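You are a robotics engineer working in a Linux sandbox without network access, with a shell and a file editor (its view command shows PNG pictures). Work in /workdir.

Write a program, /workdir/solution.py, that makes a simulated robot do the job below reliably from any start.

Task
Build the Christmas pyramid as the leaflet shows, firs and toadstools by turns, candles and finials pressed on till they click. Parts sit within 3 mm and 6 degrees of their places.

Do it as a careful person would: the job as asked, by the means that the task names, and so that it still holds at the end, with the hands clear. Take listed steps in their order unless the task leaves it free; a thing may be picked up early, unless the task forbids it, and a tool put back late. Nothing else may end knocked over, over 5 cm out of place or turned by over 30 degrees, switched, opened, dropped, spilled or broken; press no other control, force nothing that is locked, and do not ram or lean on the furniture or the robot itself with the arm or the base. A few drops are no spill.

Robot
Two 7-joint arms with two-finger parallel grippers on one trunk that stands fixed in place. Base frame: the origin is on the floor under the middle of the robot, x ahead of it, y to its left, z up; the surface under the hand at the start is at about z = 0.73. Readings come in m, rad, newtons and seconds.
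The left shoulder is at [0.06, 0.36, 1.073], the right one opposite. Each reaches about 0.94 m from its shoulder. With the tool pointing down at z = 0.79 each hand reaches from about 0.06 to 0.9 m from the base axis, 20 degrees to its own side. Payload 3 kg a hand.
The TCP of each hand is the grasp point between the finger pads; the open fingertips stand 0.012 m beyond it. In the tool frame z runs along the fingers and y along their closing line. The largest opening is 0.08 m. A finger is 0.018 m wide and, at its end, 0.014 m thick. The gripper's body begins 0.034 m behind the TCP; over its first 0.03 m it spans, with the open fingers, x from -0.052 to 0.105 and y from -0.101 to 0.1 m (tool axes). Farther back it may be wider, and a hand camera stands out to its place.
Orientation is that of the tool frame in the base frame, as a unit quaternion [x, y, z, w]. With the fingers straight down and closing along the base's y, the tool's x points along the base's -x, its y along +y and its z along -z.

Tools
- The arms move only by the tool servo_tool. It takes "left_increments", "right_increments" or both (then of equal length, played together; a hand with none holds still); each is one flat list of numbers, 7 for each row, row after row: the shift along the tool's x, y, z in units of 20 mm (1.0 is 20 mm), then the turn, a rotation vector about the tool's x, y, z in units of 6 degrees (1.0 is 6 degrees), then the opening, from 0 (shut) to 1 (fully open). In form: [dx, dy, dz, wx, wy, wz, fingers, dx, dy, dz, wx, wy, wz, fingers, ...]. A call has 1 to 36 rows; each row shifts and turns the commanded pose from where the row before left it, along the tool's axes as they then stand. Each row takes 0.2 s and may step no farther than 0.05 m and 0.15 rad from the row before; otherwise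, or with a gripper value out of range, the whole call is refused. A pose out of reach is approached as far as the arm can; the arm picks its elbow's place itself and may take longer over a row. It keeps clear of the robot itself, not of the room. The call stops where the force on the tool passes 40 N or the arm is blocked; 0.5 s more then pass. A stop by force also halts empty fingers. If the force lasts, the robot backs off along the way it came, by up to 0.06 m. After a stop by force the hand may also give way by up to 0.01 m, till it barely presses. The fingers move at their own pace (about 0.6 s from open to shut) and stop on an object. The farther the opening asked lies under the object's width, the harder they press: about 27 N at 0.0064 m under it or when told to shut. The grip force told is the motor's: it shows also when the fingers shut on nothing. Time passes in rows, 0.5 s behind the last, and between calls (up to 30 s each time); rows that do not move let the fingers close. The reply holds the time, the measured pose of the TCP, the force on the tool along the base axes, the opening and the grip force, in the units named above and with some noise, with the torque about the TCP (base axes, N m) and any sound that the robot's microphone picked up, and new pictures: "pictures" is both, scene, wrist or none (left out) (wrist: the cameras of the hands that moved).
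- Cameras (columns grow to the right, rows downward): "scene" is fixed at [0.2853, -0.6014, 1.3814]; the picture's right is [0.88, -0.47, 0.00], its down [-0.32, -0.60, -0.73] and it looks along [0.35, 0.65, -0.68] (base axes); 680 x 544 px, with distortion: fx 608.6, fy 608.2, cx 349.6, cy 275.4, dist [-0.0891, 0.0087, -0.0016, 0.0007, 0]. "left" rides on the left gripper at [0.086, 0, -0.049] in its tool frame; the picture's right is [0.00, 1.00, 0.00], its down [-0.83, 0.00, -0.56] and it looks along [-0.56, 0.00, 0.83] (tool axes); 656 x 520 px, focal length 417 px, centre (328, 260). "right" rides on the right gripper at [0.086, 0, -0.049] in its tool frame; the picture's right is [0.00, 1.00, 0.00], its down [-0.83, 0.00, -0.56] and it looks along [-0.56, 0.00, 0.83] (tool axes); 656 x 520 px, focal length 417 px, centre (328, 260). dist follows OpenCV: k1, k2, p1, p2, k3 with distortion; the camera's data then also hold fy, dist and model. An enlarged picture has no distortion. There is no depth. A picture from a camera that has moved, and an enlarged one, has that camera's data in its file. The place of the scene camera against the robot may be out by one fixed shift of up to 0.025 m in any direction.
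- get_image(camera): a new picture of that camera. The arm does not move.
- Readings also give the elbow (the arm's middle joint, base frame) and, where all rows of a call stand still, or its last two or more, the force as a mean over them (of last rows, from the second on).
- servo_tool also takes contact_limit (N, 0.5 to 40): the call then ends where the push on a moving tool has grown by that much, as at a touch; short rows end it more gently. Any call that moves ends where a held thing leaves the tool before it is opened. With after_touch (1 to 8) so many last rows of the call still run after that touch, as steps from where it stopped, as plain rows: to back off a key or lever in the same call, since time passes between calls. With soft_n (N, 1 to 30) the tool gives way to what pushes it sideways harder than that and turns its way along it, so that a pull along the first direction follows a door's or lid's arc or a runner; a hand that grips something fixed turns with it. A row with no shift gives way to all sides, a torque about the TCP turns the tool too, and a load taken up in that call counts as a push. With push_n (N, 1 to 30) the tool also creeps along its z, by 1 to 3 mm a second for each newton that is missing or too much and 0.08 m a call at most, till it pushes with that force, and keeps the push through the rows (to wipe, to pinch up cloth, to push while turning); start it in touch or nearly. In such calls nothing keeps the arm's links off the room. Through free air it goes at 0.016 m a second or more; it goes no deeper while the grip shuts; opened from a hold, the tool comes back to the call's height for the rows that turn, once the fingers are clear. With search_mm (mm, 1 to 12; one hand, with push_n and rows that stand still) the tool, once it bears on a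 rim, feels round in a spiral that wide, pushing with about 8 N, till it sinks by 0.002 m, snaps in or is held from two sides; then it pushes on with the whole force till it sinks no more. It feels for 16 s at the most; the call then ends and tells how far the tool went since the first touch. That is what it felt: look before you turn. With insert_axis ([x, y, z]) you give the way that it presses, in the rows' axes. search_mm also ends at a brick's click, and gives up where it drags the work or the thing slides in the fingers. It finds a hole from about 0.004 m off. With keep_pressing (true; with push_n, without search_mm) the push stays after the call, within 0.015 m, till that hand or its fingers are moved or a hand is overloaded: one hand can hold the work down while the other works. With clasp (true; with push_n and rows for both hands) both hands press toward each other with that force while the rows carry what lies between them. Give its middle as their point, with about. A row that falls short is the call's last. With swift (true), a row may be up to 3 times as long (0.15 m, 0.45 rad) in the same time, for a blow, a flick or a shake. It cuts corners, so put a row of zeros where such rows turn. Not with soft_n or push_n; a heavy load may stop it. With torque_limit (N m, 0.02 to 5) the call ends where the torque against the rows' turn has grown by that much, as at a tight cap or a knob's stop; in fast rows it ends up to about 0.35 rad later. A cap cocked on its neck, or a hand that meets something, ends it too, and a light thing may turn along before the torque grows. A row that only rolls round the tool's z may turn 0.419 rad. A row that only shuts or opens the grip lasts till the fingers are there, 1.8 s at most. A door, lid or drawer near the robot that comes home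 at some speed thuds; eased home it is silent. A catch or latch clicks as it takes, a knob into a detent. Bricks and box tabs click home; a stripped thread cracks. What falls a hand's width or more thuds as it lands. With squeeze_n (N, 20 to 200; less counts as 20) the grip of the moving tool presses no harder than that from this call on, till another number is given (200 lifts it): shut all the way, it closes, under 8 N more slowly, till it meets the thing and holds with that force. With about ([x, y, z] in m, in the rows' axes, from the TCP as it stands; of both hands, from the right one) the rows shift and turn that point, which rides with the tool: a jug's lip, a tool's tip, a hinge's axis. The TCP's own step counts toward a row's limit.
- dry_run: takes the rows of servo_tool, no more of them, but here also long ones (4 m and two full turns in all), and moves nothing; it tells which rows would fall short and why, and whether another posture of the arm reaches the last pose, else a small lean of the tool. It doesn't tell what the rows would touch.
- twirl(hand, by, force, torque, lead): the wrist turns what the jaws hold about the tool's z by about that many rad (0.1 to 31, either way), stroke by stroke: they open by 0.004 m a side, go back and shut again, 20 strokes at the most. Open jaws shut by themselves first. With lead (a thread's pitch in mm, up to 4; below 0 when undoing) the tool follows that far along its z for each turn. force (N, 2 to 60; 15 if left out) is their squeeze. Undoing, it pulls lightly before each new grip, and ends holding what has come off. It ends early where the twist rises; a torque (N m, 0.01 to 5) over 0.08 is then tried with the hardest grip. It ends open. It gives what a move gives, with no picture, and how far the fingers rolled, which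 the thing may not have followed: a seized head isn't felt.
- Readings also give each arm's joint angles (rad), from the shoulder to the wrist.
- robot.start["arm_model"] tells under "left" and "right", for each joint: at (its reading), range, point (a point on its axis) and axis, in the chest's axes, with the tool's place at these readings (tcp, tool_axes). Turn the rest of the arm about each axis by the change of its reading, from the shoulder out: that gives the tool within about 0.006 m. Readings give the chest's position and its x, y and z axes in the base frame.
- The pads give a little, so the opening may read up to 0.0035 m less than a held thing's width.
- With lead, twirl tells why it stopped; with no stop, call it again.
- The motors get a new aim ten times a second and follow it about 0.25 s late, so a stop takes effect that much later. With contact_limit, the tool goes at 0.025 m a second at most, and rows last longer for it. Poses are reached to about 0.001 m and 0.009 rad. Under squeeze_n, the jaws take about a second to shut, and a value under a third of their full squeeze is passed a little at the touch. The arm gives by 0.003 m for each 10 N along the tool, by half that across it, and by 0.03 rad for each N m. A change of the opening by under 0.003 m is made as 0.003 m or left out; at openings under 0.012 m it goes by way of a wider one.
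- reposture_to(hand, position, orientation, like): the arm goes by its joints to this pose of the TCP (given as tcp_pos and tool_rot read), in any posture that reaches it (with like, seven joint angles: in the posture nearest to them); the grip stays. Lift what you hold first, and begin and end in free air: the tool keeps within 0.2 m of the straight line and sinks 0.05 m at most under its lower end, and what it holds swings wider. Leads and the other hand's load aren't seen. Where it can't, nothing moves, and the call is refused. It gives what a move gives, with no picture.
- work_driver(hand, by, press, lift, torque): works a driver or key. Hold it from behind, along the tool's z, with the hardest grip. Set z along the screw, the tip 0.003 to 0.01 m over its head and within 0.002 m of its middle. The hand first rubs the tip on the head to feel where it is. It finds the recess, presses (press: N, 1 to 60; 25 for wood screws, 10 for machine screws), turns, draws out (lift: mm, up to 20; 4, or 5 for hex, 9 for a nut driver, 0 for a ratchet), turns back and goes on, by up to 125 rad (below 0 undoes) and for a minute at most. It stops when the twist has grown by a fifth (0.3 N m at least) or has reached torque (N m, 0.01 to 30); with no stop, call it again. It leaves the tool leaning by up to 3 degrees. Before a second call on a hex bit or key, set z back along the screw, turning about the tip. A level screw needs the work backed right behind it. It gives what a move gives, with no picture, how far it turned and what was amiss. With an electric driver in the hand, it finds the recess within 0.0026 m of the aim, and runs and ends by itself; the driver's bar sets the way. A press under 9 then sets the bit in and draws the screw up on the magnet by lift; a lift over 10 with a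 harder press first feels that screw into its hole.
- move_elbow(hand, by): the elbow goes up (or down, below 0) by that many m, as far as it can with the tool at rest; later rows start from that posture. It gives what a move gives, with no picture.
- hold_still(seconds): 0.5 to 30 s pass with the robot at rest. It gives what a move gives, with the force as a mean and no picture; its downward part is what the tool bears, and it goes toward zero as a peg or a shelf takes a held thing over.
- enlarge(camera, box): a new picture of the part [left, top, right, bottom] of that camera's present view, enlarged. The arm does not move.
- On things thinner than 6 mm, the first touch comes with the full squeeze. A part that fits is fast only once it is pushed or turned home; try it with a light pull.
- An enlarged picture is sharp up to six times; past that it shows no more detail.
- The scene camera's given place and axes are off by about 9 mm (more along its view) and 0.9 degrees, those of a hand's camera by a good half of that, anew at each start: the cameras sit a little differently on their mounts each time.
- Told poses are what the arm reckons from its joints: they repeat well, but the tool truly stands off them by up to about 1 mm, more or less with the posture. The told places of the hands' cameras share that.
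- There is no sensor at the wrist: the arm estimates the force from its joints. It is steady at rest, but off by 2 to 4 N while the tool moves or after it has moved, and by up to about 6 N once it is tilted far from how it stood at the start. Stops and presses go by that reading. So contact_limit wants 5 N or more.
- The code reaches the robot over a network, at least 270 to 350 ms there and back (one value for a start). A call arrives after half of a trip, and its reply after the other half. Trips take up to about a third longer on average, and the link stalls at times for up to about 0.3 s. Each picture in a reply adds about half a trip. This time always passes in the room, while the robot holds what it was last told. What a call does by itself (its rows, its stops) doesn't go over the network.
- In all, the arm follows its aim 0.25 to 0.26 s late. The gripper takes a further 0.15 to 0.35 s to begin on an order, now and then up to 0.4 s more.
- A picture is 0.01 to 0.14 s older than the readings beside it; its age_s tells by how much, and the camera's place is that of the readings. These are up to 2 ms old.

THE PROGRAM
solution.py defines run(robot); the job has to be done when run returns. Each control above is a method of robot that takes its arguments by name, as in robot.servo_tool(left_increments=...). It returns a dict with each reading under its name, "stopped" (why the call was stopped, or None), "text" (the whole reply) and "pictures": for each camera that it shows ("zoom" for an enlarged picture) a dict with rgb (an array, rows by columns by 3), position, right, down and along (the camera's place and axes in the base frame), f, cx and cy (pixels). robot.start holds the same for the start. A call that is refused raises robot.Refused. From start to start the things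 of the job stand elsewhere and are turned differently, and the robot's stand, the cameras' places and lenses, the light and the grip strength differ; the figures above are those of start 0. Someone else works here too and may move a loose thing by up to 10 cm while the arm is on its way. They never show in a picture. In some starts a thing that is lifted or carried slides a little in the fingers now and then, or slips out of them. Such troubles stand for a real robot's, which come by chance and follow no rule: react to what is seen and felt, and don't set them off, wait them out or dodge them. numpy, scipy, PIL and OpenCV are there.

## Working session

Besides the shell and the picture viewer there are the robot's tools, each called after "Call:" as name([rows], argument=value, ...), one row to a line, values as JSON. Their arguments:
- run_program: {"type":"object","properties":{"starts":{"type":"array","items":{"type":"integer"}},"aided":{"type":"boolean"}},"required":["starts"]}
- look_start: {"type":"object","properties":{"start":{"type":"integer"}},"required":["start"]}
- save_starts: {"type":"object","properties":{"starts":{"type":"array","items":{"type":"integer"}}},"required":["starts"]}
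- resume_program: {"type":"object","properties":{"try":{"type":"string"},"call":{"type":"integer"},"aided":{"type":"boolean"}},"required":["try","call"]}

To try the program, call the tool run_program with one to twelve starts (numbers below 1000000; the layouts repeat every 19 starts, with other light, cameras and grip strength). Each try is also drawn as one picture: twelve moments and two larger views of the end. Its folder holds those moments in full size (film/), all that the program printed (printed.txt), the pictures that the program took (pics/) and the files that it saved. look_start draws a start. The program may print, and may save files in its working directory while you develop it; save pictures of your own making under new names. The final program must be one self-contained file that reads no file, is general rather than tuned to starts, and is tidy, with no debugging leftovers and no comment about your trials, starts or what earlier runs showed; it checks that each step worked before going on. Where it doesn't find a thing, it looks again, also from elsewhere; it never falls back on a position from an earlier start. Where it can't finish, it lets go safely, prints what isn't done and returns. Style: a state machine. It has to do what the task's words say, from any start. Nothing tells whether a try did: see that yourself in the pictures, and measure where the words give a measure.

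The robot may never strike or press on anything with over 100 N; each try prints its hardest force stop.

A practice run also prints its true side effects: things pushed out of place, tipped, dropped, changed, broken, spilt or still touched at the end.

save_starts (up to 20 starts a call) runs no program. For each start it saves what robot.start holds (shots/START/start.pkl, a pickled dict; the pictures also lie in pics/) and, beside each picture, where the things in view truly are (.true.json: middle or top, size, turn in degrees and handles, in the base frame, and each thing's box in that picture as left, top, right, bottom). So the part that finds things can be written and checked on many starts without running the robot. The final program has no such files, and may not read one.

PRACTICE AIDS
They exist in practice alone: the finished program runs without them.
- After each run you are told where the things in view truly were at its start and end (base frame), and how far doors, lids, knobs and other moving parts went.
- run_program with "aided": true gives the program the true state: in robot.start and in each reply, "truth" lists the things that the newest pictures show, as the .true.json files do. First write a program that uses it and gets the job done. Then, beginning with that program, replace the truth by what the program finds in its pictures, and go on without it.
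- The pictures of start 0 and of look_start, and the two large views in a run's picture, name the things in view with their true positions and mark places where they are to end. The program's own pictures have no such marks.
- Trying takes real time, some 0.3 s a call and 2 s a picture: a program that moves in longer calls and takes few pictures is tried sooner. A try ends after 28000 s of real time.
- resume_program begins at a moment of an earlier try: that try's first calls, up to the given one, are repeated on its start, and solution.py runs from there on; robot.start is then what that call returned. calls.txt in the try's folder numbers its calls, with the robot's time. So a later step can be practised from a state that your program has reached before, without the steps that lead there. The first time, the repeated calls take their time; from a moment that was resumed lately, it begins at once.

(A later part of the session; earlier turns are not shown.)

Call:
run_program(starts=[48,49,52,54,55,56], aided=true)

```text
start 48: the program ran to its end; ended at 738 s after 302 calls; force stops 0; side effects: py finial1 on the floor; picture: runs/018_start48/film.png
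truly, at the start (base frame, m): pyramid foot middle [0.767, 0.141, 0.752], turned -91.0 degrees; pyramid turntable middle [0.868, 0.396, 0.829], turned 50.0 degrees; little fir middle [0.671, 0.486, 0.768], turned -126.0 degrees; toadstool middle [0.71, 0.377, 0.761], turned 125.0 degrees; little fir middle [0.72, 0.435, 0.768], turned -90.0 degrees; toadstool middle [0.832, 0.273, 0.743], turned 177.0 degrees; cross beam middle [0.653, 0.363, 0.754], turned -96.0 degrees; turned pillar middle [0.71, -0.007, 0.814], turned -90.0 degrees; turned pillar middle [0.645, -0.006, 0.814], turned -90.0 degrees; vane wheel middle [0.802, -0.117, 0.774], turned -90.0 degrees; red finial middle [0.63, -0.057, 0.749], turned -149.0 degrees; red finial middle [0.622, -0.201, 0.749], turned -75.0 degrees; pyramid candle middle [0.691, -0.061, 0.775], turned -90.0 degrees; pyramid candle middle [0.69, -0.105, 0.775], turned -90.0 degrees; pyramid candle middle [0.69, -0.149, 0.775], turned -90.0 degrees; pyramid candle middle [0.69, -0.193, 0.775], turned -90.0 degrees
truly, at the end (base frame, m): pyramid foot middle [0.691, 0.141, 0.752], turned -10.0 degrees; pyramid turntable middle [0.691, 0.141, 0.843], turned 110.0 degrees; little fir middle [0.66, 0.156, 0.81], turned -50.0 degrees; toadstool middle [0.677, 0.11, 0.803], turned 50.0 degrees; little fir middle [0.723, 0.126, 0.81], turned 91.0 degrees; toadstool middle [0.706, 0.173, 0.804], turned 132.0 degrees; cross beam middle [0.691, 0.141, 0.884], turned -10.0 degrees; turned pillar middle [0.762, 0.129, 0.829], turned -120.0 degrees; turned pillar middle [0.62, 0.154, 0.829], turned -75.0 degrees; vane wheel middle [0.802, -0.117, 0.774], turned -90.0 degrees; red finial middle [0.62, 0.154, 0.902], turned 172.0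 degrees; red finial middle [0.686, -0.548, 0.009], turned -24.0 degrees; pyramid candle middle [0.648, 0.204, 0.791], turned -89.0 degrees; pyramid candle middle [0.754, 0.185, 0.791], turned -120.0 degrees; pyramid candle middle [0.629, 0.098, 0.791], turned -165.0 degrees; pyramid candle middle [0.735, 0.079, 0.791], turned -120.0 degrees
approach: the finial is not where it was
choose: no way is free to move the finial
Not found: finial
Not done: 1 finial, 1 vane wheel
sim 738 real 916 cpu 165 calls 302 views 117

start 49: the program ran to its end; ended at 702 s after 285 calls; force stops 0; side effects: none; picture: runs/018_start49/film.png
truly, at the start (base frame, m): pyramid foot middle [0.787, 0.154, 0.752], turned -93.0 degrees; pyramid turntable middle [0.843, 0.362, 0.829], turned -28.0 degrees; little fir middle [0.762, 0.527, 0.768], turned -46.0 degrees; toadstool middle [0.713, 0.389, 0.761], turned -90.0 degrees; little fir middle [0.696, 0.487, 0.768], turned -72.0 degrees; toadstool middle [0.64, 0.276, 0.743], turned -8.0 degrees; cross beam middle [0.648, 0.414, 0.754], turned -90.0 degrees; turned pillar middle [0.744, -0.011, 0.814], turned -90.0 degrees; turned pillar middle [0.679, -0.01, 0.814], turned -90.0 degrees; vane wheel middle [0.837, -0.121, 0.774], turned -90.0 degrees; red finial middle [0.679, -0.1, 0.749], turned 126.0 degrees; red finial middle [0.626, -0.241, 0.739], turned -173.0 degrees; pyramid candle middle [0.725, -0.066, 0.775], turned -90.0 degrees; pyramid candle middle [0.725, -0.11, 0.775], turned -90.0 degrees; pyramid candle middle [0.725, -0.154, 0.775], turned -90.0 degrees; pyramid candle middle [0.725, -0.198, 0.775], turned -90.0 degrees
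truly, at the end (base frame, m): pyramid foot middle [0.69, 0.131, 0.752], turned 171.0 degrees; pyramid turntable middle [0.69, 0.131, 0.843], turned 35.0 degrees; little fir middle [0.656, 0.137, 0.81], turned 14.0 degrees; toadstool middle [0.684, 0.097, 0.803], turned 91.0 degrees; little fir middle [0.724, 0.125, 0.81], turned -72.0 degrees; toadstool middle [0.696, 0.166, 0.804], turned 27.0 degrees; cross beam middle [0.691, 0.132, 0.884], turned 171.0 degrees; turned pillar middle [0.619, 0.143, 0.829], turned -105.0 degrees; turned pillar middle [0.762, 0.12, 0.829], turned -75.0 degrees; vane wheel middle [0.69, 0.131, 0.94], turned -45.0 degrees; red finial middle [0.762, 0.12, 0.902], turned 101.0 degrees; red finial middle [0.619, 0.143, 0.902], turned 176.0 degrees; pyramid candle middle [0.646, 0.193, 0.791], turned -119.0 degrees; pyramid candle middle [0.752, 0.176, 0.791], turned -149.0 degrees; pyramid candle middle [0.735, 0.07, 0.791], turned -17.0 degrees; pyramid candle middle [0.629, 0.087, 0.791], turned -61.0 degrees
check: the toadstool is not home: 8.0 mm and 5.2 degrees off
aim: the beam does not come to rest over its place
approach: the finial lies 74 mm and 121 degrees off
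The pyramid is built.
sim 702 real 901 cpu 122 calls 285 views 106

start 52: the program ran to its end; ended at 712 s after 292 calls; force stops 0; side effects: none; picture: runs/018_start52/film.png
truly, at the start (base frame, m): pyramid foot middle [0.74, 0.155, 0.752], turned -90.0 degrees; pyramid turntable middle [0.792, 0.342, 0.829], turned -45.0 degrees; little fir middle [0.743, 0.593, 0.739], turned -14.0 degrees; toadstool middle [0.67, 0.385, 0.761], turned -90.0 degrees; little fir middle [0.674, 0.495, 0.768], turned 136.0 degrees; toadstool middle [0.652, 0.299, 0.761], turned -149.0 degrees; cross beam middle [0.605, 0.41, 0.754], turned -90.0 degrees; turned pillar middle [0.667, -0.019, 0.814], turned -92.0 degrees; turned pillar middle [0.602, -0.017, 0.814], turned -92.0 degrees; vane wheel middle [0.757, -0.132, 0.774], turned -92.0 degrees; red finial middle [0.584, -0.102, 0.749], turned 138.0 degrees; red finial middle [0.594, -0.285, 0.739], turned -132.0 degrees; pyramid candle middle [0.647, -0.074, 0.775], turned -92.0 degrees; pyramid candle middle [0.645, -0.118, 0.775], turned -92.0 degrees; pyramid candle middle [0.644, -0.162, 0.775], turned -92.0 degrees; pyramid candle middle [0.643, -0.206, 0.775], turned -92.0 degrees
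truly, at the end (base frame, m): pyramid foot middle [0.639, 0.135, 0.752], turned 174.0 degrees; pyramid turntable middle [0.639, 0.135, 0.843], turned 74.0 degrees; little fir middle [0.669, 0.152, 0.81], turned -154.0 degrees; toadstool middle [0.655, 0.105, 0.803], turned -90.0 degrees; little fir middle [0.608, 0.119, 0.81], turned -104.0 degrees; toadstool middle [0.622, 0.165, 0.803], turned -89.0 degrees; cross beam middle [0.639, 0.135, 0.884], turned -6.0 degrees; turned pillar middle [0.711, 0.128, 0.829], turned -107.0 degrees; turned pillar middle [0.568, 0.143, 0.829], turned -77.0 degrees; vane wheel middle [0.639, 0.135, 0.94], turned -62.0 degrees; red finial middle [0.567, 0.143, 0.902], turned -139.0 degrees; red finial middle [0.711, 0.128, 0.902], turned -79.0 degrees; pyramid candle middle [0.698, 0.183, 0.791], turned -135.0 degrees; pyramid candle middle [0.591, 0.194, 0.791], turned -31.0 degrees; pyramid candle middle [0.687, 0.076, 0.791], turned -33.0 degrees; pyramid candle middle [0.58, 0.087, 0.791], turned -79.0 degrees
check: the fir is not home: 4.1 mm and 2.3 degrees off
approach: the turntable lies 6 mm and 2 degrees off
The pyramid is built.
sim 711 real 894 cpu 124 calls 292 views 107

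start 54: the program ran to its end; ended at 886 s after 376 calls; force stops 0; side effects: none; picture: runs/018_start54/film.png
truly, at the start (base frame, m): pyramid foot middle [0.811, 0.041, 0.752], turned -95.0 degrees; pyramid turntable middle [0.843, 0.312, 0.829], turned 61.0 degrees; little fir middle [0.784, 0.459, 0.758], turned 108.0 degrees; toadstool middle [0.716, 0.274, 0.761], turned -86.0 degrees; little fir middle [0.685, 0.398, 0.768], turned 30.0 degrees; toadstool middle [0.763, 0.196, 0.761], turned 162.0 degrees; cross beam middle [0.667, 0.268, 0.754], turned -90.0 degrees; turned pillar middle [0.719, -0.121, 0.814], turned -93.0 degrees; turned pillar middle [0.654, -0.118, 0.814], turned -93.0 degrees; vane wheel middle [0.807, -0.235, 0.774], turned -93.0 degrees; red finial middle [0.6, -0.169, 0.739], turned 116.0 degrees; red finial middle [0.633, -0.297, 0.749], turned -91.0 degrees; pyramid candle middle [0.697, -0.175, 0.775], turned -93.0 degrees; pyramid candle middle [0.695, -0.219, 0.775], turned -93.0 degrees; pyramid candle middle [0.693, -0.263, 0.775], turned -93.0 degrees; pyramid candle middle [0.691, -0.307, 0.775], turned -93.0 degrees
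truly, at the end (base frame, m): pyramid foot middle [0.69, 0.029, 0.752], turned 158.0 degrees; pyramid turntable middle [0.69, 0.029, 0.843], turned -104.0 degrees; little fir middle [0.708, -0.001, 0.81], turned -71.0 degrees; toadstool middle [0.66, 0.011, 0.804], turned -56.0 degrees; little fir middle [0.672, 0.059, 0.81], turned 101.0 degrees; toadstool middle [0.72, 0.047, 0.803], turned 102.0 degrees; cross beam middle [0.69, 0.029, 0.884], turned -22.0 degrees; turned pillar middle [0.623, 0.055, 0.828], turned -108.0 degrees; turned pillar middle [0.757, 0.002, 0.828], turned -78.0 degrees; vane wheel middle [0.69, 0.029, 0.94], turned -63.0 degrees; red finial middle [0.623, 0.055, 0.902], turned 51.0 degrees; red finial middle [0.757, 0.002, 0.902], turned -69.0 degrees; pyramid candle middle [0.659, 0.099, 0.791], turned -138.0 degrees; pyramid candle middle [0.76, 0.059, 0.791], turned -153.0 degrees; pyramid candle middle [0.72, -0.041, 0.791], turned -33.0 degrees; pyramid candle middle [0.62, -0.002, 0.791], turned -79.0 degrees
choose: no way is free to move the toadstool
choose: no way is free to move the toadstool
choose: no way is free to move the toadstool
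choose: no way is free to move the toadstool
choose: no way is free to move the toadstool
choose: no way is free to move the toadstool
choose: no way is free to move the toadstool
choose: no way is free to move the toadstool
choose: no way is free to move the toadstool
choose: no way is free to move the toadstool
choose: no way is free to move the toadstool
choose: no way is free to move the toadstool
choose: no way is free to move the toadstool
choose: no way is free to move the toadstool
choose: no way is free to move the toadstool
choose: no way is free to move the toadstool
Not done: 1 toadstool
sim 886 real 1060 cpu 171 calls 376 views 151

start 55: the program ran to its end; ended at 665 s after 267 calls; force stops 0; side effects: none; picture: runs/018_start55/film.png
truly, at the start (base frame, m): pyramid foot middle [0.752, -0.004, 0.752], turned -86.0 degrees; pyramid turntable middle [0.775, 0.251, 0.829], turned -25.0 degrees; little fir middle [0.738, 0.424, 0.739], turned 14.0 degrees; toadstool middle [0.655, 0.237, 0.761], turned -90.0 degrees; little fir middle [0.638, 0.298, 0.768], turned 59.0 degrees; toadstool middle [0.732, 0.126, 0.743], turned 3.0 degrees; cross beam middle [0.59, 0.263, 0.754], turned -90.0 degrees; turned pillar middle [0.694, -0.165, 0.814], turned -87.0 degrees; turned pillar middle [0.629, -0.169, 0.814], turned -87.0 degrees; vane wheel middle [0.793, -0.27, 0.774], turned -87.0 degrees; red finial middle [0.63, -0.291, 0.749], turned 108.0 degrees; red finial middle [0.596, -0.428, 0.739], turned -126.0 degrees; pyramid candle middle [0.678, -0.221, 0.775], turned -87.0 degrees; pyramid candle middle [0.681, -0.265, 0.775], turned -87.0 degrees; pyramid candle middle [0.683, -0.309, 0.775], turned -87.0 degrees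; pyramid candle middle [0.686, -0.353, 0.775], turned -87.0 degrees
truly, at the end (base frame, m): pyramid foot middle [0.641, -0.02, 0.752], turned 170.0 degrees; pyramid turntable middle [0.641, -0.02, 0.843], turned -1.0 degrees; little fir middle [0.665, -0.044, 0.81], turned -44.0 degrees; toadstool middle [0.616, -0.044, 0.803], turned -109.0 degrees; little fir middle [0.616, 0.005, 0.81], turned 145.0 degrees; toadstool middle [0.665, 0.005, 0.804], turned 3.0 degrees; cross beam middle [0.641, -0.02, 0.884], turned -10.0 degrees; turned pillar middle [0.712, -0.032, 0.829], turned -72.0 degrees; turned pillar middle [0.57, -0.007, 0.829], turned -87.0 degrees; vane wheel middle [0.641, -0.02, 0.94], turned -57.0 degrees; red finial middle [0.57, -0.007, 0.902], turned 153.0 degrees; pyramid candle middle [0.597, 0.043, 0.791], turned -57.0 degrees; pyramid candle middle [0.704, 0.024, 0.791], turned -178.0 degrees; pyramid candle middle [0.579, -0.063, 0.791], turned -116.0 degrees; pyramid candle middle [0.685, -0.082, 0.791], turned -17.0 degrees
The pyramid is built.
sim 665 real 843 cpu 111 calls 267 views 92

start 56: the program ran to its end; ended at 760 s after 303 calls; force stops 0; side effects: none; picture: runs/018_start56/film.png
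truly, at the start (base frame, m): pyramid foot middle [0.713, 0.109, 0.752], turned 172.0 degrees; pyramid turntable middle [0.755, 0.355, 0.829], turned -145.0 degrees; little fir middle [0.694, 0.52, 0.739], turned -175.0 degrees; toadstool middle [0.62, 0.335, 0.761], turned -90.0 degrees; little fir middle [0.62, 0.385, 0.768], turned -90.0 degrees; toadstool middle [0.62, 0.285, 0.761], turned -90.0 degrees; cross beam middle [0.543, 0.302, 0.753], turned 71.0 degrees; turned pillar middle [0.61, -0.065, 0.814], turned -90.0 degrees; turned pillar middle [0.545, -0.065, 0.814], turned -90.0 degrees; vane wheel middle [0.703, -0.175, 0.774], turned -90.0 degrees; red finial middle [0.53, -0.12, 0.749], turned 178.0 degrees; red finial middle [0.563, -0.306, 0.739], turned 155.0 degrees; pyramid candle middle [0.591, -0.12, 0.775], turned -90.0 degrees; pyramid candle middle [0.591, -0.164, 0.775], turned -90.0 degrees; pyramid candle middle [0.591, -0.208, 0.775], turned -90.0 degrees; pyramid candle middle [0.591, -0.252, 0.775], turned -90.0 degrees
truly, at the end (base frame, m): pyramid foot middle [0.59, 0.082, 0.752], turned 170.0 degrees; pyramid turntable middle [0.59, 0.083, 0.843], turned 50.0 degrees; little fir middle [0.587, 0.117, 0.81], turned -50.0 degrees; toadstool middle [0.624, 0.085, 0.803], turned -134.0 degrees; little fir middle [0.593, 0.047, 0.81], turned 122.0 degrees; toadstool middle [0.555, 0.08, 0.804], turned 30.0 degrees; cross beam middle [0.59, 0.083, 0.884], turned -10.0 degrees; turned pillar middle [0.661, 0.07, 0.829], turned -90.0 degrees; turned pillar middle [0.519, 0.095, 0.829], turned -90.0 degrees; vane wheel middle [0.59, 0.083, 0.94], turned -60.0 degrees; red finial middle [0.519, 0.095, 0.902], turned 150.0 degrees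; red finial middle [0.661, 0.069, 0.902], turned -63.0 degrees; pyramid candle middle [0.546, 0.145, 0.791], turned -89.0 degrees; pyramid candle middle [0.652, 0.126, 0.791], turned -133.0 degrees; pyramid candle middle [0.527, 0.039, 0.791], turned -135.0 degrees; pyramid candle middle [0.633, 0.02, 0.791], turned -15.0 degrees
check: the fir is not home: 3.5 mm and 2.1 degrees off
approach: the beam lies 7 mm and 6 degrees off
The pyramid is built.
sim 760 real 942 cpu 126 calls 303 views 111
```

```bash
cd /workdir && ls && wc -l src/* && ls tries 2>/dev/null | tail -20; cat dev/lg.sh
```

```text
dev
mk.py
pics
runs
shots
solution.py
src
start0
view
   270 src/a_geom.py
   139 src/b_parts.py
   334 src/c_fit.py
   524 src/d_find.py
   138 src/e_arm.py
   371 src/f_plan.py
    98 src/g_hand.py
   457 src/h_job.py
  2331 total
#!/bin/sh
grep -v "swing\|^CONVEY\|^LIFT\|^RECOVER\|^GRIP\|^LOWER\|^RELEASE\|^CHOOSE\|^INSERT\|lim None\|^    height" runs/$1/log.txt | cut -c1-190
```

```bash
cd /workdir && sh dev/lg.sh 018_start48 | tail -80
```

```text
   cpu 19.2
  plan finial right cost 2.8 twist 0 slot tilts 15/75 up at [-8.4  0.  16.3] open 31
APPROACH t=566 call 234 view 90
    confirm finial v[91] score 0.93 moved [ 1.3  1.  -1.5] 
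   finial err [ 2.5  0.7 -1.1] tilt 90/90 z0 8
   #238 servo r rows 12 lim 8 -> z 26.5 F [-0.6, -2.8, -0.4] open 30.7  
AIM t=604 call 242 view 91
    refit v92 q 0.92 [ 0.5 -0.2 -1.3] [0.1 1.  0.1] err [ 0.2 -0.4 -2. ] tilt 1/0 z0 212
    sight v92 True q 0.92 [ 0.4 -0.9 -1.1] err [ 0.7 -0.5 -1.1] tilt 0/0 z0 0 tt lean [-0.3  0.7] yaw -69
    lag [ 0.1 -0.3  0.1] off [-0.5  0.1 51.7]
   #244 servo r rows 8 lim 8 -> z 190.6 F [-2.9, 0.5, -2.1] open 17.8  
    refit v93 q 0.92 [ 0.3  0.  -0.2] [ 0.  -0.8  0.1] err [ 0.5 -0.8 -1.2] tilt 1/1 z0 176
    sight v93 True q 0.93 [-0.2  0.   0.1] err [ 0.5 -0.4 -1. ] tilt 0/0 z0 0 tt lean [-0.2  0.7] yaw -71
    lag [ 0.   0.5 -0.1] off [-0.2 -0.  16.4]
   #245 servo r rows 9 lim 8 -> z 175.4 F [-3.7, 0.8, 3.5] open 17.8  
PRESS t=612 call 245 view 93
   #246 servo r rows 6 lim 28.5 -> z 174.2 F [-4.1, 0.8, 13.9] open 17.8  ['heard: snap']
CHECK t=619 call 249 view 94
    sight v94 True q 0.91 [ 0.2 -0.1 -0.4] err [ 0.7 -0.5 -1.4] tilt 0/0 z0 0 tt lean [-0.4  0.3] yaw -70
    refit v94 q 0.89 [-0.4 -0.3  0.9] [ 0.4 -0.2 -0.4] err [ 1.  -0.7 -2.7] tilt 0/0 z0 160
   finial err [ 1.  -0.7 -2.7] tilt 0/0 z0 160
   off slot [ 0.6 -0.1 -0.6]
SEARCH t=619 call 249 view 94
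    confirm foot v[95, 96, 97, 98, 99, 100, 101, 102, 103, 104] score 0.50 moved [-0.2  0.7  1.8] 
    confirm turntable v[95, 96, 97, 98, 99, 100, 101, 102, 103, 104] score 0.83 moved [ 0.5 -0.3 -0.3] 
    confirm fir v[95, 96, 97, 98, 99, 100, 101, 102, 103, 104] score 0.73 moved [-1.1 -2.1  0.4] 
    confirm toadstool v[95, 96, 97, 98, 99, 100, 101, 102, 103, 104] score 0.76 moved [ 1.8 -0.6  0.2] 
    confirm fir v[95, 96, 97, 98, 99, 100, 101, 102, 103, 104] score 0.65 moved [1.5 1.8 0. ] 
    confirm toadstool v[95, 96, 97, 98, 99, 100, 101, 102, 103, 104] score 0.78 moved [-1.1  0.8  0.5] 
    confirm pillar v[95, 96, 97, 98, 99, 100, 101, 102, 103, 104] score 0.84 moved [-0.3  0.1  0.2] 
    confirm pillar v[95, 96, 97, 98, 99, 100, 101, 102, 103, 104] score 0.91 moved [-0.1 -0.1  0.3] 
    confirm candle v[95, 96, 97, 98, 99, 100, 101, 102, 103, 104] score 0.81 moved [0.1 1.  2.4] 
    confirm candle v[95, 96, 97, 98, 99, 100, 101, 102, 103, 104] score 0.66 moved [-0.4  0.8  2. ] 
    confirm candle v[95, 96, 97, 98, 99, 100, 101, 102, 103, 104] score 0.75 moved [ 0.1 -0.1  0.8] 
    confirm candle v[95, 96, 97, 98, 99, 100, 101, 102, 103, 104] score 0.80 moved [0.3 0.  0.8] 
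    confirm beam v[95, 96, 97, 98, 99, 100, 101, 102, 103, 104] score 0.97 moved [-0.4 -0.5 -0. ] 
    confirm vane wheel v[95, 96, 97, 98, 99, 100, 101, 102, 103, 104] score 0.95 moved [-0.5  0.8 -0.1] 
    forgot [] missing []
     finial 0.78 [921.9 620.  755.2] axis [-8.3  5.6  0.3] err [ 292.4  472.4 -146.5] tilt 88/0 z0 160
   cpu 13.5
  TROUBLE no way is free to move the finial
REVIEW t=656 call 272 view 104
    confirm finial v[105, 106, 107] score 0.34 moved [ 2.7  0.4 -0.5] 
    forgot ['finial'] missing ['finial']
   cpu 2.0
SEARCH t=678 call 278 view 107
    confirm foot v[108, 109, 110, 111, 112, 113, 114, 115, 116, 117] score 0.59 moved [0.5 0.9 0.3] 
    confirm turntable v[108, 109, 110, 111, 112, 113, 114, 115, 116, 117] score 0.80 moved [ 0.5 -1.  -0.3] 
    confirm fir v[108, 109, 110, 111, 112, 113, 114, 115, 116, 117] score 0.55 moved [ 2.6  0.8 -3.7] 
    confirm toadstool v[108, 109, 110, 111, 112, 113, 114, 115, 116, 117] score 0.80 moved [-1.2 -0.1  0.2] 
    confirm fir v[108, 109, 110, 111, 112, 113, 114, 115, 116, 117] score 0.57 moved [-1.1 -1.6  0. ] 
    confirm toadstool v[108, 109, 110, 111, 112, 113, 114, 115, 116, 117] score 0.71 moved [ 4.6 -2.9 -4.3] 
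    confirm pillar v[108, 109, 110, 111, 112, 113, 114, 115, 116, 117] score 0.70 moved [-0.7 -1.8 -0.4] 
    confirm pillar v[108, 109, 110, 111, 112, 113, 114, 115, 116, 117] score 0.73 moved [ 1.  -1.  -1.2] 
    confirm candle v[108, 109, 110, 111, 112, 113, 114, 115, 116, 117] score 0.73 moved [ 0.5 -1.1 -1.2] 
    confirm candle v[108, 109, 110, 111, 112, 113, 114, 115, 116, 117] score 0.74 moved [ 0.6 -0.1 -0.3] 
    confirm candle v[108, 109, 110, 111, 112, 113, 114, 115, 116, 117] score 0.63 moved [-1.4  0.4  1.1] 
    confirm candle v[108, 109, 110, 111, 112, 113, 114, 115, 116, 117] score 0.73 moved [-0.2 -1.   1.4] 
    confirm beam v[108, 109, 110, 111, 112, 113, 114, 115, 116, 117] score 0.95 moved [ 0.5 -1.2 -0.7] 
    confirm vane wheel v[108, 109, 110, 111, 112, 113, 114, 115, 116, 117] score 0.96 moved [ 0.7 -1.1 -0. ] 
    confirm foot v[108, 109, 110, 111, 112, 113, 114, 115, 116, 117] score 0.60 moved [0.1 0.  0.3] 
    confirm turntable v[108, 109, 110, 111, 112, 113, 114, 115, 116, 117] score 0.79 moved [ 0.5 -1.  -0.4] 
    confirm fir v[108, 109, 110, 111, 112, 113, 114, 115, 116, 117] score 0.53 moved [ 2.6  0.8 -3.6] 
    confirm toadstool v[108, 109, 110, 111, 112, 113, 114, 115, 116, 117] score 0.79 moved [-1.2 -0.1  0.2] 
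    confirm fir v[108, 109, 110, 111, 112, 113, 114, 115, 116, 117] score 0.58 moved [-1.2 -1.7  0.1] 
    confirm toadstool v[108, 109, 110, 111, 112, 113, 114, 115, 116, 117] score 0.72 moved [ 4.6 -3.  -4.3] 
    confirm pillar v[108, 109, 110, 111, 112, 113, 114, 115, 116, 117] score 0.72 moved [-0.3 -1.7 -0.4] 
    confirm pillar v[108, 109, 110, 111, 112, 113, 114, 115, 116, 117] score 0.76 moved [ 1.  -0.9 -1.4] 
    confirm candle v[108, 109, 110, 111, 112, 113, 114, 115, 116, 117] score 0.77 moved [ 0.4 -1.1 -1. ] 
    confirm candle v[108, 109, 110, 111, 112, 113, 114, 115, 116, 117] score 0.73 moved [ 0.7 -0.2 -0.6] 
    confirm candle v[108, 109, 110, 111, 112, 113, 114, 115, 116, 117] score 0.63 moved [-1.3  0.3  0.9] 
    confirm candle v[108, 109, 110, 111, 112, 113, 114, 115, 116, 117] score 0.73 moved [-0.3 -0.8  1.5] 
    confirm beam v[108, 109, 110, 111, 112, 113, 114, 115, 116, 117] score 0.95 moved [ 0.5 -1.2 -0.7] 
    confirm vane wheel v[108, 109, 110, 111, 112, 113, 114, 115, 116, 117] score 0.96 moved [ 0. -0. -0.] 
    forgot [] missing ['finial']
   cpu 21.7
SEARCH t=712 call 300 view 117
    forgot [] missing ['finial']
GIVE_UP t=712 call 300 view 117
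FINISH t=712 call 300 view 117
```

```bash
cd /workdir && sh dev/lg.sh 018_start48 | grep -n "finial\|TROUBLE\|^SEARCH\|^REVIEW" | head -60; ls runs/018_start48 | head -30; cat runs/018_start48/printed.txt | tail -20
```

```text
18:     finial 0.84 [640.9 -51.8 750.2] axis [-8.7 -4.9 -0.1] err [ 0.9 -0.5  1.2] tilt 90/90 z0 10
19:     finial 0.86 [ 619.4 -189.4  749.3] axis [ 2.8 -9.6 -0.5] err [ 0.7  0.6 -0.3] tilt 93/90 z0 10
283:  plan finial right cost 2.6 twist 0 slot tilts 49/45 low at [-7.6  0.  17.6] open 31
286:    confirm finial v[77] score 0.00 moved [ 1.5 -0.2  0.5] 
287:  TROUBLE the finial is not where it was
288:REVIEW t=520 call 205 view 77
290:    confirm finial v[78, 79, 80] score 0.92 moved [-1.   1.3 -0.5] 
291:    forgot [] missing ['finial']
292:SEARCH t=531 call 212 view 80
307:    confirm finial v[81, 82, 83, 84, 85, 86, 87, 88, 89, 90] score 0.88 moved [ 0.2 -0.1 -0.2] 
322:    confirm finial v[81, 82, 83, 84, 85, 86, 87, 88, 89, 90] score 0.88 moved [ 0.   0.  -0.1] 
323:    forgot [] missing ['finial']
325:  plan finial right cost 2.8 twist 0 slot tilts 15/75 up at [-8.4  0.  16.3] open 31
327:    confirm finial v[91] score 0.93 moved [ 1.3  1.  -1.5] 
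328:   finial err [ 2.5  0.7 -1.1] tilt 90/90 z0 8
344:   finial err [ 1.  -0.7 -2.7] tilt 0/0 z0 160
346:SEARCH t=619 call 249 view 94
362:     finial 0.78 [921.9 620.  755.2] axis [-8.3  5.6  0.3] err [ 292.4  472.4 -146.5] tilt 88/0 z0 160
364:  TROUBLE no way is free to move the finial
365:REVIEW t=656 call 272 view 104
366:    confirm finial v[105, 106, 107] score 0.34 moved [ 2.7  0.4 -0.5] 
367:    forgot ['finial'] missing ['finial']
369:SEARCH t=678 call 278 view 107
398:    forgot [] missing ['finial']
400:SEARCH t=712 call 300 view 117
401:    forgot [] missing ['finial']
calls.txt
film
film.png
ground.pkl
log.txt
pics
printed.txt
s022_approach.pkl
s022_choose.pkl
s024_lower.pkl
s025_grip.pkl
s026_lift.pkl
s027_convey.pkl
s028_aim.pkl
s029_insert.pkl
s030_release.pkl
s032_approach.pkl
s032_check.pkl
s032_choose.pkl
s035_lower.pkl
s036_grip.pkl
s037_lift.pkl
s038_convey.pkl
s039_aim.pkl
s041_insert.pkl
s042_release.pkl
s044_approach.pkl
s044_check.pkl
s044_choose.pkl
s047_lower.pkl
approach: the finial is not where it was
choose: no way is free to move the finial
Not found: finial
Not done: 1 finial, 1 vane wheel
sim 738 real 916 cpu 165 calls 302 views 117 
```

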